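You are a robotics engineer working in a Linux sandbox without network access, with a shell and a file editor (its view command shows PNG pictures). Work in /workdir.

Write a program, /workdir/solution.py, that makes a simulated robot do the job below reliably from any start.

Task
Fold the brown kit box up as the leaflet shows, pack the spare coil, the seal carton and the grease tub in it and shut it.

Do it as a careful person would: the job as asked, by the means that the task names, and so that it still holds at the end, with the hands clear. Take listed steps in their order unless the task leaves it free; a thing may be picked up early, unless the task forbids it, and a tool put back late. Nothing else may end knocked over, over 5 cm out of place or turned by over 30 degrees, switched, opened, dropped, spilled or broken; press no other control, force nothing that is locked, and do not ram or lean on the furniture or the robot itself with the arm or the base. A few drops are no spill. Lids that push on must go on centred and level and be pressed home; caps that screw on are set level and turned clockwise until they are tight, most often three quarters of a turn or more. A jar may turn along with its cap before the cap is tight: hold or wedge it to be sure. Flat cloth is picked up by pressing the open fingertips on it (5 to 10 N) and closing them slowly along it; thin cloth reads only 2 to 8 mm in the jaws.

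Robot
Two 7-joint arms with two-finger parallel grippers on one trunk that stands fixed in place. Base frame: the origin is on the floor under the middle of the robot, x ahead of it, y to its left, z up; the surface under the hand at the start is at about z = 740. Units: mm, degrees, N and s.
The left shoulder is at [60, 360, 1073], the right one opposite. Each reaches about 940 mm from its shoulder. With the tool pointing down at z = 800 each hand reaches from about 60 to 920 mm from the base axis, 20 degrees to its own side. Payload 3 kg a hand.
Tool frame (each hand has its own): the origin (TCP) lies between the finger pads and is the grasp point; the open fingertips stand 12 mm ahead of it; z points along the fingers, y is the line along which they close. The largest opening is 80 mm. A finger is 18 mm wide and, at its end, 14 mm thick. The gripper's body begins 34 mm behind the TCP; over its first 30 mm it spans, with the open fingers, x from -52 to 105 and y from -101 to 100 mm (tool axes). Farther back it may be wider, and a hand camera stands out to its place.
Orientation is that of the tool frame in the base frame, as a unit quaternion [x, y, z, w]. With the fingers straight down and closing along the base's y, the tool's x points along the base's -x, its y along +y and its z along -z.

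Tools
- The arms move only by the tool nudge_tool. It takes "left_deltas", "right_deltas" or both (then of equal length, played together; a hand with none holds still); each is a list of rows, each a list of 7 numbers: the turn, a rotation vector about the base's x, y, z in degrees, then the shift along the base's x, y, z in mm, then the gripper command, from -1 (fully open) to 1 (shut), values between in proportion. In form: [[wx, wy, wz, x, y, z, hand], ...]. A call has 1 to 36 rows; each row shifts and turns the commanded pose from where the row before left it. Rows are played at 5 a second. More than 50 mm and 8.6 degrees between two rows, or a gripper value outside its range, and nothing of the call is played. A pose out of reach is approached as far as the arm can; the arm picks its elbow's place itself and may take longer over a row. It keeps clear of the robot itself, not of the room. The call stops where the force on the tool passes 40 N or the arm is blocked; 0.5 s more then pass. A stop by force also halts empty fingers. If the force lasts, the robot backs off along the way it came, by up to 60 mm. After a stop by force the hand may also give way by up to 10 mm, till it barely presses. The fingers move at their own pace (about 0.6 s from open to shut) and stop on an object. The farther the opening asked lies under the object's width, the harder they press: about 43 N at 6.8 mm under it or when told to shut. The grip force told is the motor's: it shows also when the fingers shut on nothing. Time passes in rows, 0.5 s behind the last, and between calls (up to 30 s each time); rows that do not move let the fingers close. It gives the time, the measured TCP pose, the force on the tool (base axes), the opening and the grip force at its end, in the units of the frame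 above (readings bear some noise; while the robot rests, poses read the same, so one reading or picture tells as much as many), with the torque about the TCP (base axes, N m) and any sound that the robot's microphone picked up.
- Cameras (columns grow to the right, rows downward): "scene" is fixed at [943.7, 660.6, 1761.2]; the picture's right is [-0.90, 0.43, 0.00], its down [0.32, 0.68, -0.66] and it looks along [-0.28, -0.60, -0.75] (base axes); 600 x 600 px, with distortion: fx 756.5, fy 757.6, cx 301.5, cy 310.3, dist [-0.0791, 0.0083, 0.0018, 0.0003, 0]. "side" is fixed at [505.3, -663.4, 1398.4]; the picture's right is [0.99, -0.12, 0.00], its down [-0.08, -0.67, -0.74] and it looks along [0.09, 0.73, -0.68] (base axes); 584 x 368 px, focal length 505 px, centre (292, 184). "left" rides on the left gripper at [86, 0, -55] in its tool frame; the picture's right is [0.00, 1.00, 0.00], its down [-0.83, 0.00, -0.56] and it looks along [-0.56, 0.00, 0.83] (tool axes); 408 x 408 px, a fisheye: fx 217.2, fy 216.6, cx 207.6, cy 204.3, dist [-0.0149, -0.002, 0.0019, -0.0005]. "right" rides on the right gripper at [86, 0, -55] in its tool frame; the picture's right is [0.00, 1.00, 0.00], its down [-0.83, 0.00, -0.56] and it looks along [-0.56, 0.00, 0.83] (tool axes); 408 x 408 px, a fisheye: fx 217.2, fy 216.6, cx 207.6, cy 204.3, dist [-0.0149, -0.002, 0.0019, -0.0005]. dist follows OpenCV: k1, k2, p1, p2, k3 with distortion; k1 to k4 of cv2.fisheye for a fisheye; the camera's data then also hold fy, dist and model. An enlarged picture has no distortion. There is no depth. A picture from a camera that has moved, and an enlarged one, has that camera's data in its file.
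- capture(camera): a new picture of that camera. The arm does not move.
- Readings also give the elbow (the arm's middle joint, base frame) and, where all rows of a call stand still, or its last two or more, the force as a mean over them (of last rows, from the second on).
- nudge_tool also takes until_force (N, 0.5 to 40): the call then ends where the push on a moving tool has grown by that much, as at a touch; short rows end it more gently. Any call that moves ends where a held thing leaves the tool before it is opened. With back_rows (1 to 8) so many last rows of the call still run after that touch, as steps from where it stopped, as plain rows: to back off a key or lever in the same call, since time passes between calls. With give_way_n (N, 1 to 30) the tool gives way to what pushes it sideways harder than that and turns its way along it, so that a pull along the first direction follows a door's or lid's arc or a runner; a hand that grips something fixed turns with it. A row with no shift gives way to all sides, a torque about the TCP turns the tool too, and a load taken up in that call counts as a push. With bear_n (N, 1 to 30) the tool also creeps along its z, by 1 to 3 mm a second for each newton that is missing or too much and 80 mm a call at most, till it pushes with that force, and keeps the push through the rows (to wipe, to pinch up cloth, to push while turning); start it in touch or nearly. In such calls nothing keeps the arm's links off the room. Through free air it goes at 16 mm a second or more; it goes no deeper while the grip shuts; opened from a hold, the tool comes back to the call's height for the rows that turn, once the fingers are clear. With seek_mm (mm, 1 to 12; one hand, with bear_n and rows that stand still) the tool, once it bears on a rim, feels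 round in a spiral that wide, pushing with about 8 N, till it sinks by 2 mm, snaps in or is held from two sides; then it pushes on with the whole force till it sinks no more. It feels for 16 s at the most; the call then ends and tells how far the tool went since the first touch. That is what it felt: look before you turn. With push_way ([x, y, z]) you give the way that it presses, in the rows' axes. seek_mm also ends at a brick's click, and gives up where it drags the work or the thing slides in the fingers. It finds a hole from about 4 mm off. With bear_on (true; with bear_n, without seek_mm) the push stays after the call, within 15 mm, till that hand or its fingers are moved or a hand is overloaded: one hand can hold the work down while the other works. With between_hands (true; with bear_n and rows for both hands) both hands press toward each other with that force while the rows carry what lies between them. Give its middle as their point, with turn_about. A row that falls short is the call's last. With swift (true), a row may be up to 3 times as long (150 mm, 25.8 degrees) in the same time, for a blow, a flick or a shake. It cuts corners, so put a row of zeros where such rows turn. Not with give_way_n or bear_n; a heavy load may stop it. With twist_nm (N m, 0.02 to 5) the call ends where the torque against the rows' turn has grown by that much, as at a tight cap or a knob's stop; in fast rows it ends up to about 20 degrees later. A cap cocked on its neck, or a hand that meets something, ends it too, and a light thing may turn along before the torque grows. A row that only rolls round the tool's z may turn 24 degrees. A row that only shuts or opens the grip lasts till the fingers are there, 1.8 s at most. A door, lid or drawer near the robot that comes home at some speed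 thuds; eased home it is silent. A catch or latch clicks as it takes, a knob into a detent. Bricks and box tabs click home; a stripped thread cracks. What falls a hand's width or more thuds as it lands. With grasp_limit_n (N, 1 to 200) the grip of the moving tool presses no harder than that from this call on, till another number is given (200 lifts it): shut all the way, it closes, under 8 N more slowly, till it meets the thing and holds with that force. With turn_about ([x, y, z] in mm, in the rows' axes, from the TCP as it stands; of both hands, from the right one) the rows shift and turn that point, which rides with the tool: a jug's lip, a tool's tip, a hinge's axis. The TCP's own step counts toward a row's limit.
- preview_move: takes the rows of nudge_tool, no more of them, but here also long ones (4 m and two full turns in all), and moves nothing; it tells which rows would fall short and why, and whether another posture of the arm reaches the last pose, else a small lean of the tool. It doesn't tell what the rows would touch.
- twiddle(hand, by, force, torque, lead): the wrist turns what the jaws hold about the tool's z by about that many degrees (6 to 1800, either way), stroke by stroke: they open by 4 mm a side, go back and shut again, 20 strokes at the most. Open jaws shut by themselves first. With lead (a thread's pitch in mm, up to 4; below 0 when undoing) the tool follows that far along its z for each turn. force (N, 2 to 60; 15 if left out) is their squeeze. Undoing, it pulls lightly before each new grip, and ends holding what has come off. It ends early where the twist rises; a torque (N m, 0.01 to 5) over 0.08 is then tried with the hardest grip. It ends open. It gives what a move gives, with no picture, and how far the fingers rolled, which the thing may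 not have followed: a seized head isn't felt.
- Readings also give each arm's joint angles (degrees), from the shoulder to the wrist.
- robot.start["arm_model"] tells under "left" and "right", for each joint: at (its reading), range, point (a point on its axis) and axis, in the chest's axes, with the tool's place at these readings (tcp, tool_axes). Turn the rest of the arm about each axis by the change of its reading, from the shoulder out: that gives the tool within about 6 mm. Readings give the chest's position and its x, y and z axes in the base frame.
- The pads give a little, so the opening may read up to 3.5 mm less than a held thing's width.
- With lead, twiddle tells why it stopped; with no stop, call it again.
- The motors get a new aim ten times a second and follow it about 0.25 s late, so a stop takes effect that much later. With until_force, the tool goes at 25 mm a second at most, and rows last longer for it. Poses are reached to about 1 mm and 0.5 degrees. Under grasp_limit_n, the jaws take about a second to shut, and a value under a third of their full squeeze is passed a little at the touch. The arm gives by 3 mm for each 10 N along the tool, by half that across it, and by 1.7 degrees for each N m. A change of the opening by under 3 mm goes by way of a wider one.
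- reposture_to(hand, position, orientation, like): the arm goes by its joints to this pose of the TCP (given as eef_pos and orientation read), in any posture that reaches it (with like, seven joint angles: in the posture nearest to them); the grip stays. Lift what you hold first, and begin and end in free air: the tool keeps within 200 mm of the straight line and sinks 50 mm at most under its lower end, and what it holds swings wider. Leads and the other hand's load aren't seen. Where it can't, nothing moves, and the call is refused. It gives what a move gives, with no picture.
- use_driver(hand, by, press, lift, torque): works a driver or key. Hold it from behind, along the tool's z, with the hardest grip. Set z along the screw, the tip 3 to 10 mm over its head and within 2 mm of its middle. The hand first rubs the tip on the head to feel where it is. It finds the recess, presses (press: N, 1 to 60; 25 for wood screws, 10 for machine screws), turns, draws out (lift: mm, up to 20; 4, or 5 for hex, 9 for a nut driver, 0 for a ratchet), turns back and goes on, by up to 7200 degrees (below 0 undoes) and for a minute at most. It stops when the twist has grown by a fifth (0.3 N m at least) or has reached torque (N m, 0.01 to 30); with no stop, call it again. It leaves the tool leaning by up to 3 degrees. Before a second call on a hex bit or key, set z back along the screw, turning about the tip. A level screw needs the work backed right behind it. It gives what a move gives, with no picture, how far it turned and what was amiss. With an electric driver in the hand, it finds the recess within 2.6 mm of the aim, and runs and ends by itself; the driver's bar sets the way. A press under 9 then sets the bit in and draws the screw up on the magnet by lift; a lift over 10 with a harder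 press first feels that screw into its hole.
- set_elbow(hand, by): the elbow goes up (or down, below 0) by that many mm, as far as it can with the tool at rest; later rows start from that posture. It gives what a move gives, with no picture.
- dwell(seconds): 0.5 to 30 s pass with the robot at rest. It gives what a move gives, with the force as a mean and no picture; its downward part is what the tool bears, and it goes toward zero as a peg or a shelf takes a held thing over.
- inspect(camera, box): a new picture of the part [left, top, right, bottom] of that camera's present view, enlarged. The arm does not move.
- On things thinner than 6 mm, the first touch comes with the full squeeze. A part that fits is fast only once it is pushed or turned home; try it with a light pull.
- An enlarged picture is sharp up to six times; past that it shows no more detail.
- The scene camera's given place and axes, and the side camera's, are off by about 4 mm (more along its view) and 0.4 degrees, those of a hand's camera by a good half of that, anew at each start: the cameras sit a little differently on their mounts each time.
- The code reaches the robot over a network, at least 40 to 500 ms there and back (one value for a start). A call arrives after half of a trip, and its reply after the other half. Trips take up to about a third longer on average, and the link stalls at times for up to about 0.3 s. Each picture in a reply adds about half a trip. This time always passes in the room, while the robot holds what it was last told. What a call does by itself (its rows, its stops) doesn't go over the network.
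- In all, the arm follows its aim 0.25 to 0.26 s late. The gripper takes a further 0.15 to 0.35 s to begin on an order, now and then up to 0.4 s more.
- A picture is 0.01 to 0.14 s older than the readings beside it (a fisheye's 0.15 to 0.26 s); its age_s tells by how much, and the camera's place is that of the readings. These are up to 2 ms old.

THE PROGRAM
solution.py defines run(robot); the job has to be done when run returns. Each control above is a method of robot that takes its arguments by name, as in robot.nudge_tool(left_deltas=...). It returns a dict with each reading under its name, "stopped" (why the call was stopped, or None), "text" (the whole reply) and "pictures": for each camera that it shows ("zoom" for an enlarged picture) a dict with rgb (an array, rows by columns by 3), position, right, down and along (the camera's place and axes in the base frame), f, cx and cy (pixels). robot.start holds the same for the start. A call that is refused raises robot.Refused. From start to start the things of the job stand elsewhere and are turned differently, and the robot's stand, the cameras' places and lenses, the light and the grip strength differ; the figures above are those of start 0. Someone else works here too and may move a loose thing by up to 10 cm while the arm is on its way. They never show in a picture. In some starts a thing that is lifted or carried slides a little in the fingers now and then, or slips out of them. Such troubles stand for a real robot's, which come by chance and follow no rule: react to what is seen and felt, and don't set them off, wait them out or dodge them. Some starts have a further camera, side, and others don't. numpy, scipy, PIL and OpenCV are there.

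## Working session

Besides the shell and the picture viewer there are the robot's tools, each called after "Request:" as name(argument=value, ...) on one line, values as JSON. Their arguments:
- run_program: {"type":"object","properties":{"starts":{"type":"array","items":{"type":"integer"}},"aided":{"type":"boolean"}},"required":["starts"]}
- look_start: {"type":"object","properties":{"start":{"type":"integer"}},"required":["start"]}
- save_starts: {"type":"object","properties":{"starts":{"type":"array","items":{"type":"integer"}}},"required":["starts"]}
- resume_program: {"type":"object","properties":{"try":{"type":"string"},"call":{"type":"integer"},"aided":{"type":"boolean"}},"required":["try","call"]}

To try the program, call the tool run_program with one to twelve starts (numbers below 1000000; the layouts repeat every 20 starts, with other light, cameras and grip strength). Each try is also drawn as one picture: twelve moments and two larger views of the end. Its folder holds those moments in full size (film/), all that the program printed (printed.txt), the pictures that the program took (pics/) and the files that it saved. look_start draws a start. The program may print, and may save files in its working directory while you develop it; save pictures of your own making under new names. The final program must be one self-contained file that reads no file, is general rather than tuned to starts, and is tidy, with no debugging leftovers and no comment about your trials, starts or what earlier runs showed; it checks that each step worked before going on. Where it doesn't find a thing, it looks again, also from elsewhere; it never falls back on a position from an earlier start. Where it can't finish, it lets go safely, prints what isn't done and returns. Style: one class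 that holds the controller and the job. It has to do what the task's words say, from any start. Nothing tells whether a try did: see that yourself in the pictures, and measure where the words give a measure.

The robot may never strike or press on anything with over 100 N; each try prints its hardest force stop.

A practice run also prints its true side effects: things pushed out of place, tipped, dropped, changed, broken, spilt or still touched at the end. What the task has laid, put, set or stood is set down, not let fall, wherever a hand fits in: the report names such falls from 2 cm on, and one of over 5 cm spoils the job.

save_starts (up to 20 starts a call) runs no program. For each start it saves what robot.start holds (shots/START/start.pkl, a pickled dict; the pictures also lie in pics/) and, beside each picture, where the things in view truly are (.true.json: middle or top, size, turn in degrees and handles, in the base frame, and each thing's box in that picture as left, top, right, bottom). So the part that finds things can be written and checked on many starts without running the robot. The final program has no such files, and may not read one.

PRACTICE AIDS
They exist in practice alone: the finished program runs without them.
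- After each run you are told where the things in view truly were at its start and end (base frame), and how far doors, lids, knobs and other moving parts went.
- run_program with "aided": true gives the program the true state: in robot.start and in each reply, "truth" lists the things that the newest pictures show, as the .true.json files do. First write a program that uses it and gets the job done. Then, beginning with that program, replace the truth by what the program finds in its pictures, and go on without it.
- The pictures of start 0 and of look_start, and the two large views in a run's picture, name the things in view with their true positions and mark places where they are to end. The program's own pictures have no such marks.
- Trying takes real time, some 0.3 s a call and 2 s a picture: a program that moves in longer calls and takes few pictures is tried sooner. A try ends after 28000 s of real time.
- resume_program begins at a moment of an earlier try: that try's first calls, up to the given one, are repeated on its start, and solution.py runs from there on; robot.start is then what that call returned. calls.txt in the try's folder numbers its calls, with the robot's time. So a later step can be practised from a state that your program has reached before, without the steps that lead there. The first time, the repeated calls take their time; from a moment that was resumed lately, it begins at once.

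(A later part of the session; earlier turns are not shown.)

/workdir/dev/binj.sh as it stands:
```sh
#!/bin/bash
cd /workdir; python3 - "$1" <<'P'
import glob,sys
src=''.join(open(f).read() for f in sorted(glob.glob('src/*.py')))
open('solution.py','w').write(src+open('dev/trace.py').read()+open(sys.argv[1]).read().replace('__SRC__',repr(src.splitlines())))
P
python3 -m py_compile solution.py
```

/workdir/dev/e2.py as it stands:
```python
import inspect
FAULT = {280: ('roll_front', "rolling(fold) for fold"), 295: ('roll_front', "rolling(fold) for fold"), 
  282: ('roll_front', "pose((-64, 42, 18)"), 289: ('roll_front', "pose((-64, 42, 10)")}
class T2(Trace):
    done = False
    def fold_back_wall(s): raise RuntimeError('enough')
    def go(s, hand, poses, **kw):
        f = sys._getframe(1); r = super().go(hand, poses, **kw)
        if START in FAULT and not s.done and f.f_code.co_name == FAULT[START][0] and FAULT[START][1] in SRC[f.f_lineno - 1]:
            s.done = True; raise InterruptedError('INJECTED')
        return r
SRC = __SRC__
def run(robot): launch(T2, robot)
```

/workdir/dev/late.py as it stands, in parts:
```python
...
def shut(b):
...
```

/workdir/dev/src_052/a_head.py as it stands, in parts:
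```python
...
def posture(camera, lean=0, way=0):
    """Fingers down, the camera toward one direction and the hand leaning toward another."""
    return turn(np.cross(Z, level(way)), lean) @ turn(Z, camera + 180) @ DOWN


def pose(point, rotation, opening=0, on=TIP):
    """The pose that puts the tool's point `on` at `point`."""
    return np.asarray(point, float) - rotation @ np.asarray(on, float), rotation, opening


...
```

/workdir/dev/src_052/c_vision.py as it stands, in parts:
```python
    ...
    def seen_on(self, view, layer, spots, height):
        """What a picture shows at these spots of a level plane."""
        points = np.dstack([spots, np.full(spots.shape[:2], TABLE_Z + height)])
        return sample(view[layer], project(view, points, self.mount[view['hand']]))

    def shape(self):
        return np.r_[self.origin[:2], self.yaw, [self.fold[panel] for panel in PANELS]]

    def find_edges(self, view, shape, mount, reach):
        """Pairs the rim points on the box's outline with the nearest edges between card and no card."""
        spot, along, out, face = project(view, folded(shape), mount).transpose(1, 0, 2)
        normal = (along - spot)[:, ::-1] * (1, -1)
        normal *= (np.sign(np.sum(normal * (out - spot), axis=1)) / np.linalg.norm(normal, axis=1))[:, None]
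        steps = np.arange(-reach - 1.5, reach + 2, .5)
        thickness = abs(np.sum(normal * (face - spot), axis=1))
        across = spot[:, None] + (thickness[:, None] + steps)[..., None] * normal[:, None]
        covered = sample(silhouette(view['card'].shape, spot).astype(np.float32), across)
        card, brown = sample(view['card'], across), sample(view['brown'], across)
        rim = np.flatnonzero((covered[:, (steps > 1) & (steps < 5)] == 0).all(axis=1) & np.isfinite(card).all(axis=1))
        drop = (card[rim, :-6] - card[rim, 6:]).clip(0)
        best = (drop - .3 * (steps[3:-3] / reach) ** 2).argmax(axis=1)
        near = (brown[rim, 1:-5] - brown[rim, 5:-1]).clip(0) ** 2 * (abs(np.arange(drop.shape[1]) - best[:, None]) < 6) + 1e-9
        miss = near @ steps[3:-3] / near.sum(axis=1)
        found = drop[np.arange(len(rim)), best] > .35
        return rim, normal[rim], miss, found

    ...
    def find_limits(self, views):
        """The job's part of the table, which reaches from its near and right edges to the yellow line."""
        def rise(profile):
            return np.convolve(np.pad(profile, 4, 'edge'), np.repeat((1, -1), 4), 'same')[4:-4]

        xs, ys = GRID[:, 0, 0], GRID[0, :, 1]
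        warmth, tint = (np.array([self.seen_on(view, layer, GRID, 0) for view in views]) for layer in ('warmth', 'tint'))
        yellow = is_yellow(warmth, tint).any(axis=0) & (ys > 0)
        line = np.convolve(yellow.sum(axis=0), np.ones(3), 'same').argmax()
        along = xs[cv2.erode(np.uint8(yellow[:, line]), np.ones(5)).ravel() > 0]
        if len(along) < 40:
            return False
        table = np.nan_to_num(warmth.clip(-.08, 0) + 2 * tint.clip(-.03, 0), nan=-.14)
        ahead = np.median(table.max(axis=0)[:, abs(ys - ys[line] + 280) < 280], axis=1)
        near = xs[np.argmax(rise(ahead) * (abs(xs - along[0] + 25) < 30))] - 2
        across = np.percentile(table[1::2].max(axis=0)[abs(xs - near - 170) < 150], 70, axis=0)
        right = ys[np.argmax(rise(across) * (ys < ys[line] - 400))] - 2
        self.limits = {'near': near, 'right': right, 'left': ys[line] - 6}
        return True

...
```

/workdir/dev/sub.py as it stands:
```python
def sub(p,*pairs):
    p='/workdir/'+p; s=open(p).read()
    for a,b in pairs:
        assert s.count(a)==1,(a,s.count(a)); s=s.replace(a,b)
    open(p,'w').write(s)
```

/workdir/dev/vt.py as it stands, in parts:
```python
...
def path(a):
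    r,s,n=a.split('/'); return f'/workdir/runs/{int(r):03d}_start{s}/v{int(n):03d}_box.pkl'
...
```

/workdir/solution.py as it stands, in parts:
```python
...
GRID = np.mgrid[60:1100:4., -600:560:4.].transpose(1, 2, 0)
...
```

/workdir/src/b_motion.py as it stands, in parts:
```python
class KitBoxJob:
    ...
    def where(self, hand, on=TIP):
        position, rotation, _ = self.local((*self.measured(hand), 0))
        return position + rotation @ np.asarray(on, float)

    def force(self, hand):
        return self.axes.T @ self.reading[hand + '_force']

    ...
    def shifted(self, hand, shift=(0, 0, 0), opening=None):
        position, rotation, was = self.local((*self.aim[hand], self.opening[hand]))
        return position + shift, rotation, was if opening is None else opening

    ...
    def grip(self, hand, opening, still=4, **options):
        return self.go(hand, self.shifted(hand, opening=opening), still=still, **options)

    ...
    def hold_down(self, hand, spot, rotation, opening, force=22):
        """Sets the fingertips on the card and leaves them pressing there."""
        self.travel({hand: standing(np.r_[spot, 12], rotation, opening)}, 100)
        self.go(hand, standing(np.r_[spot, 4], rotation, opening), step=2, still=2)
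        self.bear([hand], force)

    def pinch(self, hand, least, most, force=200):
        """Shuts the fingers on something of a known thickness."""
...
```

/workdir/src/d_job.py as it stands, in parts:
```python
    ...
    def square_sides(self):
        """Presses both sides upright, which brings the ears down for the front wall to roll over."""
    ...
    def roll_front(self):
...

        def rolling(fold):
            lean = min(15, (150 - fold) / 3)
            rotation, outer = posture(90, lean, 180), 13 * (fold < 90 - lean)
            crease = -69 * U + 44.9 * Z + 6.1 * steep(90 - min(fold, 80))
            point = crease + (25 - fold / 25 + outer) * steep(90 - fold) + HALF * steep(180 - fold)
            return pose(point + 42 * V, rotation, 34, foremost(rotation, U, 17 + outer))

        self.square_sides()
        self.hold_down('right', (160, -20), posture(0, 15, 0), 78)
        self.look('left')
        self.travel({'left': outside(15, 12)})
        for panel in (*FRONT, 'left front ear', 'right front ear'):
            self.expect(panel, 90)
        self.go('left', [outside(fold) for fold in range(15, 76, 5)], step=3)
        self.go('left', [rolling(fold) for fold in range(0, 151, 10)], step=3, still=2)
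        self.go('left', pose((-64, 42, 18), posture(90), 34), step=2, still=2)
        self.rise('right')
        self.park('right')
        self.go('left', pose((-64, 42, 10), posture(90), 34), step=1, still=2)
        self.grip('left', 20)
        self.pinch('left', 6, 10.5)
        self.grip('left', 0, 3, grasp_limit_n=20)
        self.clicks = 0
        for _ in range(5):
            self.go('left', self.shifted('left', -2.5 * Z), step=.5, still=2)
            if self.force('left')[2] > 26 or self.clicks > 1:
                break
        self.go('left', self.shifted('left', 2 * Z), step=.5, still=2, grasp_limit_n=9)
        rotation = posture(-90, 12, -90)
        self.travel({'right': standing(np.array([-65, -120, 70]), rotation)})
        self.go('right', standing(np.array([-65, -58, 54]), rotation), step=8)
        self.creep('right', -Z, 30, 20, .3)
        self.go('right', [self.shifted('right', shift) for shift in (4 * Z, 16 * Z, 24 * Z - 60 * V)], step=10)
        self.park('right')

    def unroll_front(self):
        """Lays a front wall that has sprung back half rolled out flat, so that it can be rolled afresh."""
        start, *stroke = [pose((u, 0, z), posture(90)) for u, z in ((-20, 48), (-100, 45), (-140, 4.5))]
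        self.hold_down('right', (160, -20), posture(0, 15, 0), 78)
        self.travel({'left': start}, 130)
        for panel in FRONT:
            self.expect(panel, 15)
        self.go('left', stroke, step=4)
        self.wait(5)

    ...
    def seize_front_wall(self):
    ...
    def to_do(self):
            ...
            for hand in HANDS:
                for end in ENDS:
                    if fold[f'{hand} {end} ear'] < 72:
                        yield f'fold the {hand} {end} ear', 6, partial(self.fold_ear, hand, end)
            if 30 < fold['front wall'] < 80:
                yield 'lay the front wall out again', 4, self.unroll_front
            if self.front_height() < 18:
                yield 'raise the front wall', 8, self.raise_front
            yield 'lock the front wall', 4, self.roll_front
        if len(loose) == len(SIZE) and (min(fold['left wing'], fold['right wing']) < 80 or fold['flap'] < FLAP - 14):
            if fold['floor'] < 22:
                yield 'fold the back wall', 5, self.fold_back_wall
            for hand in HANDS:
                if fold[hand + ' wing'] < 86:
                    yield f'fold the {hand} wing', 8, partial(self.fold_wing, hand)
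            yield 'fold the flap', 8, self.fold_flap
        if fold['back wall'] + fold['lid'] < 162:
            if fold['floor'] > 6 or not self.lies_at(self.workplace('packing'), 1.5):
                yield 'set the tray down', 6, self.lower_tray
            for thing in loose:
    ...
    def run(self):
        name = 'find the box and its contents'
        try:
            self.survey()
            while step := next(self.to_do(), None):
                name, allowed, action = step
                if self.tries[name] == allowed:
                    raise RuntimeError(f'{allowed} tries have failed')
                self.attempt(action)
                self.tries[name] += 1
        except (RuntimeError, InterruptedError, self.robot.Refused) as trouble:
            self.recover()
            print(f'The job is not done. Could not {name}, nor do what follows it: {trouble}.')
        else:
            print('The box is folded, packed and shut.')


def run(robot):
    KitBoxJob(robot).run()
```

```bash
cd /workdir/runs; for s in 280 295 282 289; do echo == $s; grep -A60 INJECTED 054_start$s/log.txt | cut -c1-130 | grep -v '^reset' | head -30; done
```

```text
== 280
813 !! INJECTED w=35.4,77.4 | | d1,1,-0 L8,-1,4 R-1,-1,20
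817 release:417 | fw=50 iw=15 wt=54 | d1,1,-0 R-1,-1,18
838 ?v v22 n2 0.97 d-0,-1,0 fw=49/50 wt=18/54 iw=102/15 lfe=93/87 rfe=87/88
838 ## lay the front wall out again @508,1,2 sw1,1 | | d-0,-1,0 
857 !m unroll_front:945 out of reachw 3 (row 3: the arm would meet the other arm; short by 10.0 mm and 1.0 degrees)[ 11.  76. 155.
875 ?v v23 n2 0.97 d-0,-0,0 wt=19/54 iw=103/15
875 ## lay the front wall out again AGAIN @508,1,2 sw1,1 | | d-0,-0,0 
893 !m unroll_front:945 out of reachw 3 (row 3: the arm would meet the other arm; short by 10.0 mm and 1.0 degrees)[  8.  76. 159.
912 ?v v24 n2 0.97 d-0,-1,0 wt=20/54 iw=103/15
912 ## lay the front wall out again AGAIN @509,2,2 sw1,1 | | d-0,-1,0 
930 !m unroll_front:945 out of reachw 3 (row 3: the arm would meet the other arm; short by 11.0 mm and 1.0 degrees)[  8.  77. 157.
948 ?v v25 n2 0.96 d0,-1,1 wt=19/54 iw=104/15
948 ## lay the front wall out again AGAIN @509,3,1 sw1,1 | | d0,-1,1 
968 !m unroll_front:945 out of reachw 3 (row 3: the arm would meet the other arm; short by 11.0 mm and 1.0 degrees)[  9.  76. 156.
987 ?v v26 n2 0.96 d-0,-1,-0 wt=19/54 iw=104/15
The job is not done. Could not lay the front wall out again, nor do what follows it: 4 tries have failed.
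995 END | fw=50 iw=15 lbe=85 lfe=87 ls=90 rbe=86 rfe=88 rs=91 wt=54 | d-0,-1,-0 
== 295
688 !! INJECTED w=35.1,77.9 | | d0,1,0 L8,-3,3 R-3,-2,20
691 release:417 | fw=50 iw=16 wt=53 | d0,1,0 R-3,-2,19
710 ?v v21 n2 0.97 d0,1,0 fw=46/50 wt=41/53 iw=36/16 lfe=92/87 rfe=88/87
710 ## lay the front wall out again @455,-5,-0 sw0,-0 | | d0,1,0 
726 !m unroll_front:945 out of reachw 3 (row 3: the arm would meet the other arm; short by 12.0 mm and 1.0 degrees)[  6.  77. 156.
744 ?v v22 n2 0.97 d1,0,0 iw=38/15
744 ## lay the front wall out again AGAIN @455,-3,-0 sw0,0 | | d1,0,0 
761 !m unroll_front:945 out of reachw 3 (row 3: the arm would meet the other arm; short by 11.0 mm and 1.0 degrees)[  5.  77. 155.
778 ?v v23 n2 0.96 d0,0,0 wt=37/53 iw=39/15
778 ## lay the front wall out again AGAIN @457,-3,-0 sw0,0 | | d0,0,0 
794 !m unroll_front:945 out of reachw 3 (row 3: the arm would meet the other arm; short by 11.0 mm and 1.0 degrees)[  6.  76. 155.
812 ?v v24 n2 0.97 d0,0,0 wt=36/53 iw=41/15
812 ## lay the front wall out again AGAIN @457,-2,-0 sw0,0 | | d0,0,0 
829 !m unroll_front:945 out of reachw 3 (row 3: the arm would meet the other arm; short by 11.0 mm and 1.0 degrees)[  7.  77. 154.
846 ?v v25 n2 0.97 d-0,0,0 wt=35/53 iw=42/15
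The job is not done. Could not lay the front wall out again, nor do what follows it: 4 tries have failed.
854 END | fw=50 iw=15 lbe=84 lfe=87 ls=90 rbe=85 rfe=87 rs=90 wt=53 | d-0,0,0 
== 282
800 !! INJECTED w=34.5,77.7 | | d1,1,-0 L2,-0,5 R-3,-2,18
802 release:417 | fw=50 iw=23 wt=56 | d1,1,-0 R-2,-2,17
823 ?v v26 n2 0.99 d0,-0,0 fw=45/50 wt=79/56 iw=104/23 lfe=94/88 rfe=89/87
823 ## lay the front wall out again @442,-49,-0 sw-0,-0 | | d0,-0,0 
840 !m unroll_front:945 out of reachw 3 (row 3: the arm would meet the other arm; short by 16.0 mm and 1.0 degrees)[  8.  80. 157.
858 ?v v27 n2 0.99 d0,-0,-0 wt=78/56 iw=105/23
858 ## lay the front wall out again AGAIN @442,-49,0 sw-0,-0 | | d0,-0,-0 
876 !m unroll_front:945 out of reachw 3 (row 3: the arm would meet the other arm; short by 16.0 mm and 1.0 degrees)[  7.  81. 157.
895 ?v v28 n2 0.99 d-0,-0,-0 wt=76/56 iw=106/23
895 ## lay the front wall out again AGAIN @442,-49,0 sw-0,-0 | | d-0,-0,-0 
910 !m unroll_front:945 out of reachw 3 (row 3: the arm would meet the other arm; short by 15.0 mm and 1.0 degrees)[  8.  81. 158.
928 ?v v29 n2 1.00 d0,-0,-0 wt=75/56 iw=108/23
928 ## lay the front wall out again AGAIN @444,-47,0 sw-0,-0 | | d0,-0,-0 
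945 !m unroll_front:945 out of reachw 3 (row 3: the arm would meet the other arm; short by 16.0 mm and 1.0 degrees)[  9.  81. 157.
963 ?v v30 n2 1.00 d1,-0,-0 wt=75/56 iw=109/23
The job is not done. Could not lay the front wall out again, nor do what follows it: 4 tries have failed.
971 END | fw=50 iw=23 lbe=84 lfe=88 ls=92 rbe=85 rfe=87 rs=90 wt=56 | d1,-0,-0 
== 289
630 !! INJECTED w=34.7,77.4 | | d-9,0,-0 
632 release:417 | bw=-14 fl=16 iw=40 wt=95 | d-19,2,-0 
634 release:417 | bw=-29 fl=31 iw=38 wt=90 | d-35,10,-1 
643 look:684 | bw=-0 fl=0 fw=49 iw=24 lfe=87 rfe=87 wt=57 | d23,46,7 
643 ?v v22 n2 0.97 d1,-1,0 fw=49/49 wt=79/57 iw=89/24 lfe=92/87 rfe=94/87
643 ## move the seal carton aside @469,41,7 sw-1,-0 | | d1,-1,0 
650    v23 seal carton False (array([690.5, 213.4]), 247) ([691.0, 212.0, 753.0], 67.0, 0)
652    v24 seal carton False (array([689.5, 213. ]), 247) ([691.0, 212.0, 753.0], 67.0, 0)
touch 7.4 58.6
678 ?v v25 n2 0.99 d1,-0,0 wt=76/57 iw=90/24
678 ## lay the front wall out again @469,41,7 sw1,0 | | d1,-0,0 
695 !m unroll_front:945 out of reachw 3 (row 3: the arm would meet the other arm; short by 19.0 mm and 1.0 degrees)[ 17.  82. 156.
714 ?v v26 n2 0.99 d0,-0,0 iw=90/24
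714 ## lay the front wall out again AGAIN @470,42,7 sw-0,0 | | d0,-0,0 
729 !m unroll_front:945 out of reachw 3 (row 3: the arm would meet the other arm; short by 15.0 mm and 1.0 degrees)[ 17.  78. 157.
748 ?v v27 n2 0.99 d0,-0,0 wt=72/57 iw=90/24
748 ## lay the front wall out again AGAIN @471,43,7 sw-0,0 | | d0,-0,0 
763 !m unroll_front:945 out of reachw 3 (row 3: the arm would meet the other arm; short by 14.0 mm and 1.0 degrees)[ 19.  80. 156.
782 ?v v28 n2 0.99 d0,-1,0 wt=72/57 iw=90/24
782 ## lay the front wall out again AGAIN @471,43,7 sw-0,0 | | d0,-1,0 
797 !m unroll_front:945 out of reachw 3 (row 3: the arm would meet the other arm; short by 15.0 mm and 1.0 degrees)[ 17.  79. 156.
815 ?v v29 n2 0.99 d1,-0,0 iw=91/24
The job is not done. Could not lay the front wall out again, nor do what follows it: 4 tries have failed.
822 END | fw=49 iw=24 lbe=84 lfe=87 ls=90 rbe=84 rfe=87 rs=90 wt=57 | d1,-0,0 
```

```bash
cd /workdir; python3 - <<'E'
import sys; sys.path.insert(0,'dev')
from sub import sub
sub('src/d_job.py',("[pose((u, 0, z), posture(90)) for u, z in ((-20, 48), (-100, 45), (-140, 4.5))]","[pose((u, 0, z), posture(180)) for u, z in ((-35, 48), (-100, 45), (-140, 4.5))]"))
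E
dev/binj.sh dev/e2.py
```

```text
(no output)
```

Request:
run_program(starts=[280,282,295], aided=true)

```text
start 280: the program ran to its end; ended at 1058 s after 692 calls; force stops 0; side effects: none; picture: runs/055_start280/film.png
truly, at the start (base frame, mm): brown kit box middle [551.0, -33.0, 741.0], turned -102.0 degrees; spare coil middle [527.0, 180.0, 754.0], turned 120.0 degrees; brown kit box inside top [553.0, -34.0, 743.0], turned -102.0 degrees; seal carton middle [693.0, 196.0, 753.0], turned 73.0 degrees; grease tub middle [635.0, -268.0, 754.0], turned 151.0 degrees; brown kit box right side middle [530.0, -135.0, 741.0], turned to 0.0 degrees (shut 90.0, open 0.0); sprue bush middle [628.0, 407.0, 761.0], turned -90.0 degrees; lifting eye middle [688.0, 407.0, 773.0], turned -90.0 degrees; brown kit box right front ear middle [439.0, -116.0, 741.0], turned to -0.0 degrees (shut 90.0, open 0.0); brown kit box right back ear middle [619.0, -152.0, 741.0], turned to 0.0 degrees (shut 90.0, open 0.0); locating ring middle [538.0, 402.0, 745.0], turned 90.0 degrees; brown kit box left side middle [572.0, 68.0, 741.0], turned to 0.0 degrees (shut 90.0, open 0.0); guide pillar middle [628.0, 467.0, 761.0], turned -90.0 degrees; return spring middle [688.0, 467.0, 769.0], turned -90.0 degrees; brown kit box front wall middle [462.0, -15.0, 741.0], turned to -0.0 degrees (shut 90.0, open 0.0); brown kit box left front ear middle [481.0, 86.0, 741.0], turned to -0.0 degrees (shut 90.0, open 0.0)
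truly, at the end (base frame, mm): brown kit box middle [518.0, 0.0, 742.0], turned -89.0 degrees; spare coil middle [534.0, 216.0, 754.0], turned 180.0 degrees; brown kit box inside top [520.0, 0.0, 743.0], turned -89.0 degrees; seal carton middle [693.0, 196.0, 753.0], turned 73.0 degrees; grease tub middle [635.0, -268.0, 754.0], turned 151.0 degrees; locating ring middle [538.0, 402.0, 745.0], turned 90.0 degrees; spacer block middle [443.0, 457.0, 757.0], turned -90.0 degrees; sprue bush middle [628.0, 407.0, 761.0], turned -90.0 degrees; brown kit box left side middle [517.0, 81.0, 763.0], turned to 90.3 degrees (shut 90.0, open 0.0); brown kit box right side middle [520.0, -81.0, 763.0], turned to 90.0 degrees (shut 90.0, open 0.0); brown kit box right front ear middle [453.0, -55.0, 763.0], turned to 89.5 degrees (shut 90.0, open 0.0); brown kit box left front ear middle [452.0, 53.0, 763.0], turned to 89.5 degrees (shut 90.0, open 0.0); lifting eye middle [688.0, 407.0, 773.0], turned -90.0 degrees; guide pillar middle [628.0, 467.0, 761.0], turned -90.0 degrees; brown kit box left back ear middle [585.0, 58.0, 763.0], turned to 84.6 degrees (shut 90.0, open 0.0); brown kit box right back ear middle [587.0, -56.0, 763.0], turned to 84.9 degrees (shut 90.0, open 0.0)
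truly, parts that move: brown kit box right side turns from 90 (shut) to 0 (open) degrees: 0 at the start, 0 to 155.9 on the way, 90 at the end; brown kit box right front ear turns from 90 (shut) to 0 (open) degrees: -0 at the start, -63.2 to 147.3 on the way, 89.5 at the end; brown kit box right back ear turns from 90 (shut) to 0 (open) degrees: 0 at the start, -63.2 to 147.1 on the way, 84.9 at the end; brown kit box left side turns from 90 (shut) to 0 (open) degrees: 0 at the start, 0 to 154.4 on the way, 90.3 at the end; brown kit box front wall turns from 90 (shut) to 0 (open) degrees: -0 at the start, -0.1 to 90.6 on the way, 89.3 at the end; brown kit box left front ear turns from 90 (shut) to 0 (open) degrees: -0 at the start, -58.4 to 150.7 on the way, 89.5 at the end; brown kit box wall top turns from 90 (shut) to 0 (open) degrees: -0 at the start, -1.7 to 97.5 on the way, 84.3 at the end; brown kit box inner wall turns from 90 (shut) to 0 (open) degrees: 0 at the start, -1.5 to 108.7 on the way, 94.7 at the end

start 282: the program ran to its end; ended at 1028 s after 718 calls; force stops 0; side effects: none; picture: runs/055_start282/film.png
truly, at the start (base frame, mm): brown kit box middle [473.0, -91.0, 741.0], turned -87.0 degrees; spare coil middle [474.0, 63.0, 754.0], turned 154.0 degrees; brown kit box inside top [475.0, -91.0, 743.0], turned -87.0 degrees; seal carton middle [621.0, 98.0, 753.0], turned 0.0 degrees; grease tub middle [370.0, -325.0, 754.0], turned 88.0 degrees; lifting eye middle [588.0, 307.0, 773.0], turned -90.0 degrees; return spring middle [588.0, 367.0, 769.0], turned -90.0 degrees; sprue bush middle [528.0, 307.0, 761.0], turned -90.0 degrees; pin holder middle [558.0, 367.0, 754.0], turned -90.0 degrees; guide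 pillar middle [528.0, 367.0, 761.0], turned -90.0 degrees; return spring middle [588.0, 427.0, 769.0], turned -90.0 degrees; brown kit box left lid wing middle [647.0, 11.0, 741.0], turned to 0.0 degrees (shut 90.0, open 0.0); guide pillar middle [528.0, 427.0, 761.0], turned -90.0 degrees; locating ring middle [438.0, 302.0, 745.0], turned 90.0 degrees; brown kit box left back ear middle [558.0, 16.0, 741.0], turned to 0.0 degrees (shut 90.0, open 0.0); core insert middle [438.0, 365.0, 751.0], turned -90.0 degrees
truly, at the end (base frame, mm): brown kit box middle [444.0, -10.0, 741.0], turned -90.0 degrees; spare coil middle [478.0, 191.0, 754.0], turned 179.0 degrees; brown kit box inside top [446.0, -10.0, 743.0], turned -90.0 degrees; seal carton middle [617.0, 199.0, 753.0], turned -180.0 degrees; grease tub middle [370.0, -325.0, 754.0], turned 88.0 degrees; sprue bush middle [528.0, 307.0, 761.0], turned -90.0 degrees; lifting eye middle [588.0, 307.0, 773.0], turned -90.0 degrees; guide pillar middle [528.0, 367.0, 761.0], turned -90.0 degrees; locating ring middle [438.0, 302.0, 745.0], turned 90.0 degrees; core insert middle [438.0, 365.0, 751.0], turned -90.0 degrees; return spring middle [588.0, 367.0, 769.0], turned -90.0 degrees; pin holder middle [558.0, 367.0, 754.0], turned -90.0 degrees; guide pillar middle [528.0, 427.0, 761.0], turned -90.0 degrees; spacer block middle [343.0, 357.0, 757.0], turned -90.0 degrees; core insert middle [438.0, 427.0, 751.0], turned -90.0 degrees; return spring middle [588.0, 427.0, 769.0], turned -90.0 degrees
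truly, parts that move: brown kit box left lid wing turns from 90 (shut) to 0 (open) degrees: 0 at the start, 0 to 0.4 on the way, 0.3 at the end; brown kit box left back ear turns from 90 (shut) to 0 (open) degrees: 0 at the start, -63.6 to 144.8 on the way, 82.6 at the end; brown kit box right side turns from 90 (shut) to 0 (open) degrees: 0 at the start, 0 to 156.3 on the way, 89.6 at the end; brown kit box right back ear turns from 90 (shut) to 0 (open) degrees: 0 at the start, -64.5 to 147.6 on the way, 84.3 at the end; brown kit box right front ear turns from 90 (shut) to 0 (open) degrees: -0 at the start, -63.5 to 146.6 on the way, 89.6 at the end; brown kit box back wall turns from 90 (shut) to 0 (open) degrees: -0 at the start, -2.9 to 1.2 on the way, -0 at the end; brown kit box front wall turns from 90 (shut) to 0 (open) degrees: -0 at the start, -0.1 to 90.6 on the way, 89.6 at the end; brown kit box wall top turns from 90 (shut) to 0 (open) degrees: -0 at the start, -7.3 to 97.9 on the way, 73 at the end

start 295: the program ran to its end; ended at 910 s after 638 calls; force stops 0; side effects: none; picture: runs/055_start295/film.png
truly, at the start (base frame, mm): brown kit box middle [464.0, -97.0, 741.0], turned -78.0 degrees; spare coil middle [431.0, 193.0, 754.0], turned 3.0 degrees; brown kit box inside top [466.0, -96.0, 743.0], turned -78.0 degrees; seal carton middle [602.0, 189.0, 753.0], turned 127.0 degrees; grease tub middle [601.0, -243.0, 754.0], turned 30.0 degrees; sprue bush middle [578.0, 307.0, 761.0], turned -90.0 degrees; lifting eye middle [638.0, 307.0, 773.0], turned -90.0 degrees; brown kit box right back ear middle [573.0, -178.0, 741.0], turned to 0.0 degrees (shut 90.0, open 0.0); locating ring middle [488.0, 302.0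, 745.0], turned 90.0 degrees; brown kit box right side middle [485.0, -197.0, 741.0], turned to 0.0 degrees (shut 90.0, open 0.0); brown kit box left back ear middle [531.0, 23.0, 741.0], turned to 0.0 degrees (shut 90.0, open 0.0); guide pillar middle [578.0, 367.0, 761.0], turned -90.0 degrees; brown kit box right lid wing middle [658.0, -150.0, 741.0], turned to 0.0 degrees (shut 90.0, open 0.0); brown kit box left lid wing middle [620.0, 32.0, 741.0], turned to 0.0 degrees (shut 90.0, open 0.0); return spring middle [638.0, 367.0, 769.0], turned -90.0 degrees; core insert middle [488.0, 365.0, 751.0], turned -90.0 degrees
truly, at the end (base frame, mm): brown kit box middle [460.0, -6.0, 742.0], turned -89.0 degrees; spare coil middle [431.0, 193.0, 754.0], turned 3.0 degrees; brown kit box inside top [462.0, -6.0, 743.0], turned -89.0 degrees; seal carton middle [587.0, 208.0, 753.0], turned -90.0 degrees; grease tub middle [601.0, -243.0, 754.0], turned 30.0 degrees; sprue bush middle [578.0, 307.0, 761.0], turned -90.0 degrees; locating ring middle [488.0, 302.0, 745.0], turned 90.0 degrees; core insert middle [488.0, 365.0, 751.0], turned -90.0 degrees; spacer block middle [393.0, 357.0, 757.0], turned -90.0 degrees; guide pillar middle [578.0, 367.0, 761.0], turned -90.0 degrees; lifting eye middle [638.0, 307.0, 773.0], turned -90.0 degrees; return spring middle [638.0, 367.0, 769.0], turned -90.0 degrees; pin holder middle [608.0, 367.0, 754.0], turned -90.0 degrees; guide pillar middle [578.0, 427.0, 761.0], turned -90.0 degrees; brown kit box right side middle [461.0, -87.0, 763.0], turned to 89.3 degrees (shut 90.0, open 0.0); brown kit box left side middle [459.0, 76.0, 763.0], turned to 89.2 degrees (shut 90.0, open 0.0)
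truly, parts that move: brown kit box right back ear turns from 90 (shut) to 0 (open) degrees: 0 at the start, -62.9 to 147.7 on the way, 84.9 at the end; brown kit box right side turns from 90 (shut) to 0 (open) degrees: 0 at the start, 0 to 155.8 on the way, 89.3 at the end; brown kit box left back ear turns from 90 (shut) to 0 (open) degrees: 0 at the start, -61.2 to 150.4 on the way, 86 at the end; brown kit box right lid wing turns from 90 (shut) to 0 (open) degrees: 0 at the start, 0 to 0.3 on the way, 0.3 at the end; brown kit box left lid wing turns from 90 (shut) to 0 (open) degrees: 0 at the start, 0 to 0.4 on the way, 0.3 at the end; brown kit box right front ear turns from 90 (shut) to 0 (open) degrees: -0 at the start, -62.9 to 149.1 on the way, 89.5 at the end; brown kit box front wall turns from 90 (shut) to 0 (open) degrees: -0 at the start, -0.1 to 90.7 on the way, 89.3 at the end; brown kit box back wall turns from 90 (shut) to 0 (open) degrees: -0 at the start, -2.5 to 3.2 on the way, -0.1 at the end
```

```bash
cd /workdir/runs; for s in 280 295 282; do echo == $s; grep -A60 INJECTED 055_start$s/log.txt | cut -c1-130 | grep -v '^reset' | head -30; done
```

```text
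== 280
829 !! INJECTED w=35.3,77.7 | | d2,1,0 L7,1,5 R-1,-1,20
832 release:417 | fw=50 iw=15 wt=54 | d2,1,0 R-2,-2,19
853 ?v v22 n2 0.95 d-0,-1,0 fw=44/50 wt=34/54 iw=97/15 lfe=93/87 rfe=88/87
853 ## lay the front wall out again @512,-0,1 sw1,1 | | d-0,-1,0 
874 ~g unroll_front:945 left [12, 16, 99] [-35.  -1. 118.] sw2,17
877 ~g unroll_front:945 left [16, 20, 99] [-35.  -2.  47.] sw2,17
886 unroll_front:948 | fw=0 iw=5 rfe=85 wt=-2 | d3,0,0 R-3,-1,19
895 release:417 | fw=13 iw=11 wt=13 | d3,0,0 R-4,-1,20
904    v23 n2 1.00 d-0,-0,0 fw=12/13 wt=13/13 iw=12/11
904 ## lock the front wall AGAIN @513,-1,1 sw-0,1 | | d-0,-0,0 
936    v24 n1 0.86 d-1,-1,0
952 roll_front:919 | fw=41 iw=18 wt=42 | d-1,-1,0 R-4,-2,20
965 roll_front:920 | fw=84 iw=56 rfe=89 wt=77 | d-1,-1,0 L8,-2,5 R-4,-2,19
969 roll_front:921 | fw=88 iw=62 wt=87 | d-1,-1,0 L3,-0,2 R-3,-0,19
973 roll_front:922 | iw=55 | d-7,-0,0 
981 roll_front:924 | wt=91 | d-8,-0,0 
983 roll_front:925 | iw=73 | d-3,-1,0 
986 roll_front:926 | iw=109 wt=71 | d3,-2,0 
994 roll_front:930 | iw=104 wt=76 | d3,-2,0 L-3,4,20
997 roll_front:930 | iw=100 wt=80 | d3,-2,0 L-4,4,21 heard: click, click
1025 roll_front:937 | fw=90 | d3,-2,0 L3,-1,3 R-3,-2,14
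1027 roll_front:937 | lfe=90 | d3,-2,0 L2,-0,4 R-4,-3,18
1029 roll_front:937 | iw=96 wt=84 | d3,-1,0 L3,-0,3 R-6,-3,25
1049    v25 n2 1.00 d-1,-0,0 fw=89/89 wt=91/84 iw=90/95 lfe=80/90 rfe=93/90
1049 ## fold the back wall @519,0,1 sw0,2 | | d-1,-0,0 
The job is not done. Could not fold the back wall, nor do what follows it: enough.
1058 END | fw=89 iw=95 lbe=85 lfe=90 ls=90 rbe=85 rfe=90 rs=90 wt=84 | d-1,-0,0 
== 295
695 !! INJECTED w=34.7,77.9 | | d1,1,-0 L9,-2,3 R-3,-1,19
698 release:417 | fw=50 iw=15 wt=53 | d1,1,-0 R-2,-2,18
718 ?v v21 n2 0.98 d-0,1,-0 fw=47/50 wt=42/53 iw=33/15 lfe=92/87 rfe=88/87
718 ## lay the front wall out again @455,-7,0 sw0,0 | | d-0,1,-0 
736 ~g unroll_front:945 left [12, 12, 99] [-34.   1. 118.] sw1,8
739 ~g unroll_front:945 left [16, 24, 99] [-35.   0.  49.] sw1,8
747 unroll_front:948 | fw=0 iw=5 lfe=85 rfe=86 wt=-2 | d2,1,-0 R-5,-4,21
756 release:417 | fw=13 iw=10 wt=13 | d2,1,-0 R-5,-3,20
764    v22 n2 1.00 d-1,0,-0 fw=11/13 wt=14/13 iw=13/10
764 ## lock the front wall AGAIN @457,-6,0 sw1,-0 | | d-1,0,-0 
794    v23 n1 0.86 d1,1,-0
811 roll_front:919 | fw=42 iw=17 wt=39 | d1,1,-0 R-5,-2,20
823 roll_front:920 | fw=84 iw=59 lfe=89 rfe=89 wt=74 | d1,1,-0 L11,-0,4 R-6,-2,20
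827 roll_front:921 | fw=87 iw=66 wt=84 | d1,1,-0 L1,0,3 R-4,-2,21
830 roll_front:922 | iw=59 | d-7,-0,1 L-1,-0,2
837 roll_front:924 | wt=87 | d-8,-0,-0 L-0,0,2
840 roll_front:925 | iw=71 wt=90 | d-3,1,-0 
844 roll_front:926 | iw=103 ls=89 rs=89 wt=78 | d2,1,1 L-0,1,5
852 roll_front:930 | fw=90 | d2,1,1 L-3,5,19
854 roll_front:930 | | d3,-0,1 L-5,6,26 heard: click, click
856 roll_front:933 | iw=99 wt=82 | d3,-0,-0 L0,1,7
884 roll_front:937 | iw=96 wt=85 | d3,-0,1 L3,1,5 R-3,-2,25
895 release:414 | iw=93 | d3,-0,1 
901    v24 n2 1.00 d-0,-0,0 fw=90/89 wt=91/86 iw=90/93 lfe=93/90 rfe=93/90
901 ## fold the back wall @460,-6,1 sw1,-2 | | d-0,-0,0 
The job is not done. Could not fold the back wall, nor do what follows it: enough.
910 END | fw=89 iw=93 lbe=86 lfe=90 ls=89 rbe=85 rfe=90 rs=89 wt=86 | d-0,-0,0 
== 282
814 !! INJECTED w=34.8,78.0 | | d1,1,0 L2,-2,2 R-0,-2,19
817 release:417 | fw=51 iw=25 wt=56 | d1,1,0 R-2,-1,21
836 ?v v26 n2 1.00 d-0,0,0 fw=48/50 wt=99/56 iw=91/25 lfe=92/87 rfe=90/87
836 ## lay the front wall out again @438,-10,-0 sw-0,-1 | | d-0,0,0 
856 ~g unroll_front:945 left [24, 99, 99] [-35.   1. 118.] sw2,11
866 unroll_front:948 | fw=1 iw=9 lfe=86 rfe=84 wt=-7 | d2,1,0 R-5,-3,23
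875 release:417 | fw=14 iw=17 wt=8 | d2,1,0 R-4,-4,22
884    v27 n2 1.00 d1,0,0 fw=12/14 wt=13/8 iw=15/17
884 ## lock the front wall AGAIN @438,-9,-0 sw1,-1 | | d1,0,0 
913    v28 n1 0.88 d-1,1,0
930 roll_front:919 | fw=42 iw=27 wt=32 | d-1,1,0 R-5,-3,22
942 roll_front:920 | fw=84 iw=72 lfe=89 rfe=89 wt=66 | d0,2,0 L10,-1,2 R-4,-3,21
945 roll_front:921 | fw=87 iw=76 wt=75 | d0,2,0 L2,1,3 R-4,-2,20
948 roll_front:922 | iw=71 | d-8,2,0 
958 roll_front:924 | iw=84 wt=61 | d-10,-0,0 
960 roll_front:925 | iw=100 wt=65 | d-5,-0,0 
962 roll_front:926 | fw=90 iw=110 wt=70 | d1,-0,0 
1002 roll_front:937 | iw=108 wt=73 | d2,-1,0 L1,0,9 R-3,-1,22
1020 ?v v29 n2 1.00 d-0,0,0 fw=91/90 wt=91/73 iw=90/106 lfe=93/90 rfe=93/90
1020 ## fold the back wall @444,-10,-0 sw1,-3 | | d-0,0,0 
The job is not done. Could not fold the back wall, nor do what follows it: enough.
1028 END | fw=90 iw=106 lbe=83 lfe=90 ls=90 rbe=84 rfe=90 rs=90 wt=73 | d-0,0,0 
```

```bash
cd /workdir/runs; for d in 051_* 052_* 053_* 055_*; do echo "$d $(awk '/## lock the front/{p=1} /## fold the back wall/{p=0} p' $d/log.txt | grep -E 'heard.*click' | sed -e 's/^[0-9]* roll_front://' -e 's/ d[-0-9,]* / /' -e 's/heard: //' -e 's/|//g' -e 's/  */ /g' | tr '\n' ';') $(grep END $d/log.txt | grep -oE '(iw|wt)=[0-9]+' | tr '\n' ' ')"; done | cut -c5-170
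```

```text
start241 927 iw=100 wt=80 L-3,5,20 click, click; iw=95 wt=84 
start242 927 iw=100 wt=80 L-3,0,21 click, click; iw=93 wt=86 
start244  
start245 927 iw=100 wt=81 L-4,4,27 click, click; iw=93 wt=86 
start247 927 iw=100 wt=80 L-3,4,23 click, click; iw=93 wt=86 
start248 927 iw=100 wt=81 L-3,5,24 click, click; iw=96 wt=83 
start249 927 iw=100 wt=81 L-4,3,23 click, click; iw=96 wt=84 
start251 927 iw=100 wt=80 L-4,3,22 click, click; iw=96 wt=83 
start254 927 L-4,7,24 click, click; iw=94 wt=84 
start256 927 L-4,4,27 click, click; iw=95 wt=84 
start258 927 iw=100 wt=80 L-6,4,27 click, click; iw=95 wt=84 
start259 927 iw=100 wt=80 L-3,5,24 click, click; iw=94 wt=84 
start262 929 iw=100 wt=80 L-5,1,17 click, click; iw=96 wt=82 
start263 929 iw=100 wt=80 L-3,2,21 click, click; iw=96 wt=83 
start264 929 iw=100 wt=80 L-6,2,20 click, click; iw=96 wt=84 
start266 929 L-6,6,24 click, click; iw=95 wt=84 
start270 929 iw=100 wt=81 L-4,2,20 click, click; iw=88 wt=92 
start272 929 iw=100 wt=80 L-4,4,21 click, click; iw=96 wt=83 
start273 929 iw=101 wt=80 L-6,5,23 click, click; iw=95 wt=84 
start275  iw=16 wt=66 
start277 929 iw=101 wt=80 L-5,2,21 click, click; iw=93 wt=86 
start279 929 iw=100 wt=80 L-5,5,21 click, click; iw=94 wt=85 
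start280  iw=10 wt=48 
start281 940 wt=80 L-4,6,22 click, click; iw=96 wt=83 
start282  iw=64 wt=38 
start283  iw=76 wt=3 
start284 940 iw=100 wt=80 L-3,4,22 click, click; iw=96 wt=83 
start285 940 L-2,6,28 click, click; iw=96 wt=82 
start286 940 iw=100 wt=80 L-3,4,22 click, click; iw=96 wt=83 
start287 940 iw=100 wt=80 L-2,5,24 click, click; iw=97 wt=82 
start288 940 L-3,3,24 click, click; iw=95 wt=84 
start295  iw=87 wt=6 
start280 930 iw=100 wt=80 L-4,4,21 click, click; iw=95 wt=84 
start282  iw=106 wt=73 
start295 930 L-5,6,26 click, click; iw=93 wt=86 
```

```bash
cd /workdir; python3 - <<'E'
import sys; sys.path.insert(0,'dev')
from sub import sub
sub('src/d_job.py',
("""        self.square_sides()
        self.hold_down('right', (160, -20), posture(0, 15, 0), 78)
""","""        self.clicks = 0
        self.square_sides()
        self.hold_down('right', (160, -20), posture(0, 15, 0), 78)
"""),
("""        self.pinch('left', 6, 10.5)
        self.grip('left', 0, 3, grasp_limit_n=20)
        self.clicks = 0
        for _ in range(5):
            self.go('left', self.shifted('left', -2.5 * Z), step=.5, still=2)
            if self.force('left')[2] > 26 or self.clicks > 1:
                break
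""","""        self.pinch('left', 6, 10.5)
        self.press_front()

    def press_front(self):
        \"\"\"Pushes the rolled wall down, first in the left hand and then at its other end, till both tabs click.\"\"\"
        if self.where('left')[2] > 100:
            self.seize_front_wall()
        self.grip('left', 0, 3, grasp_limit_n=20)
        for _ in range(9):
            missing = 36 - self.force('left')[2]
            if missing < 3 or self.clicks > 1 or self.where('left')[2] < 3.2:
                break
            self.go('left', self.shifted('left', -min(2.5, .25 * missing) * Z), step=.5, still=2)
"""),
("""            yield 'lock the front wall', 4, self.roll_front
""","""            yield 'lock the front wall', 4, self.roll_front
        if self.clicks < 2 and self.tries[name := 'press the front wall home'] < 2:
            yield name, 2, self.press_front
"""),
("""            print('The box is folded, packed and shut.')
""","""            print('The box is folded, packed and shut.')
            if self.clicks < 2:
                print('The tabs of its front wall were not both heard to click home.')
"""))
E
grep -n "roll_front:93[0-9]\|roll_front:92[6-9]" runs/053_start28[45]/log.txt | head; grep -c . runs/053_start284/calls.txt; sed -n 1,3p runs/053_start284/calls.txt
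```

```text
runs/053_start284/log.txt:83:707 roll_front:929 | fw=42 iw=10 wt=40 | d1,0,-0 L-3,1,2 R-3,-1,20
runs/053_start284/log.txt:84:719 roll_front:930 | fw=88 iw=34 lfe=90 rfe=90 wt=98 | d2,0,-0 L6,-1,4 R-5,-2,21
runs/053_start284/log.txt:85:722 roll_front:931 | iw=49 | d2,0,-0 L2,-1,4 R-3,-2,20
runs/053_start284/log.txt:86:725 roll_front:932 | iw=41 | d-8,-0,1 
runs/053_start284/log.txt:87:732 roll_front:934 | iw=47 | d-10,-0,-0 L0,0,3
runs/053_start284/log.txt:88:734 roll_front:935 | iw=62 | d-4,-0,-0 L-1,-0,2
runs/053_start284/log.txt:89:737 roll_front:936 | iw=108 wt=72 | d3,-1,-0 
runs/053_start285/log.txt:88:682 roll_front:929 | fl=3 fw=35 iw=10 wt=48 | d1,1,-0 L-2,0,0 R-3,-1,17
runs/053_start285/log.txt:89:693 roll_front:930 | fl=0 fw=89 iw=34 lfe=90 rfe=90 wt=98 | d1,1,-0 L7,0,5 R-3,-1,18
runs/053_start285/log.txt:90:696 roll_front:931 | iw=49 | d1,1,-0 L3,-1,4 R-2,-1,17
1073
1 3.9 s nudge_tool
2 4.2 s capture
3 4.5 s capture
```

```bash
cd /workdir; python3 - <<'E'
import sys; sys.path.insert(0,'dev')
from sub import sub
sub('src/d_job.py',(" or self.clicks > 1 or self.where('left')[2] < 3.2:"," or self.clicks > 1:"))
E
dev/build.sh; awk 'length>120{print FILENAME":"FNR": "length}' src/*.py; python3 -m pyflakes solution.py 2>&1 | head; wc solution.py; grep -nE 'open\(|pickle|truth|print' solution.py
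```

```text
src/c_vision.py:54: 126
src/c_vision.py:162: 121
python3.13: No module named pyflakes
 1322  7916 66975 solution.py
1314:            print(f'The job is not done. Could not {name}, nor do what follows it: {trouble}.')
1316:            print('The box is folded, packed and shut.')
1318:                print('The tabs of its front wall were not both heard to click home.')
```

```bash
cd /workdir; python3 - <<'E'
import sys; sys.path.insert(0,'dev')
from sub import sub
sub('src/c_vision.py',
("""        near = (brown[rim, 1:-5] - brown[rim, 5:-1]).clip(0) ** 2 * (abs(np.arange(drop.shape[1]) - best[:, None]) < 6) + 1e-9
""","""        window = abs(np.arange(drop.shape[1]) - best[:, None]) < 6
        near = (brown[rim, 1:-5] - brown[rim, 5:-1]).clip(0) ** 2 * window + 1e-9
"""),
("""        warmth, tint = (np.array([self.seen_on(view, layer, GRID, 0) for view in views]) for layer in ('warmth', 'tint'))
""","""        warmth, tint = np.array([[self.seen_on(view, layer, GRID, 0) for view in views]
                                 for layer in ('warmth', 'tint')])
"""))
E
dev/build.sh; awk 'length>120{print FILENAME":"FNR": "length}' src/*.py; cp -r src dev/src_056; cp solution.py dev/final_056.py
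```

```text
(no output)
```

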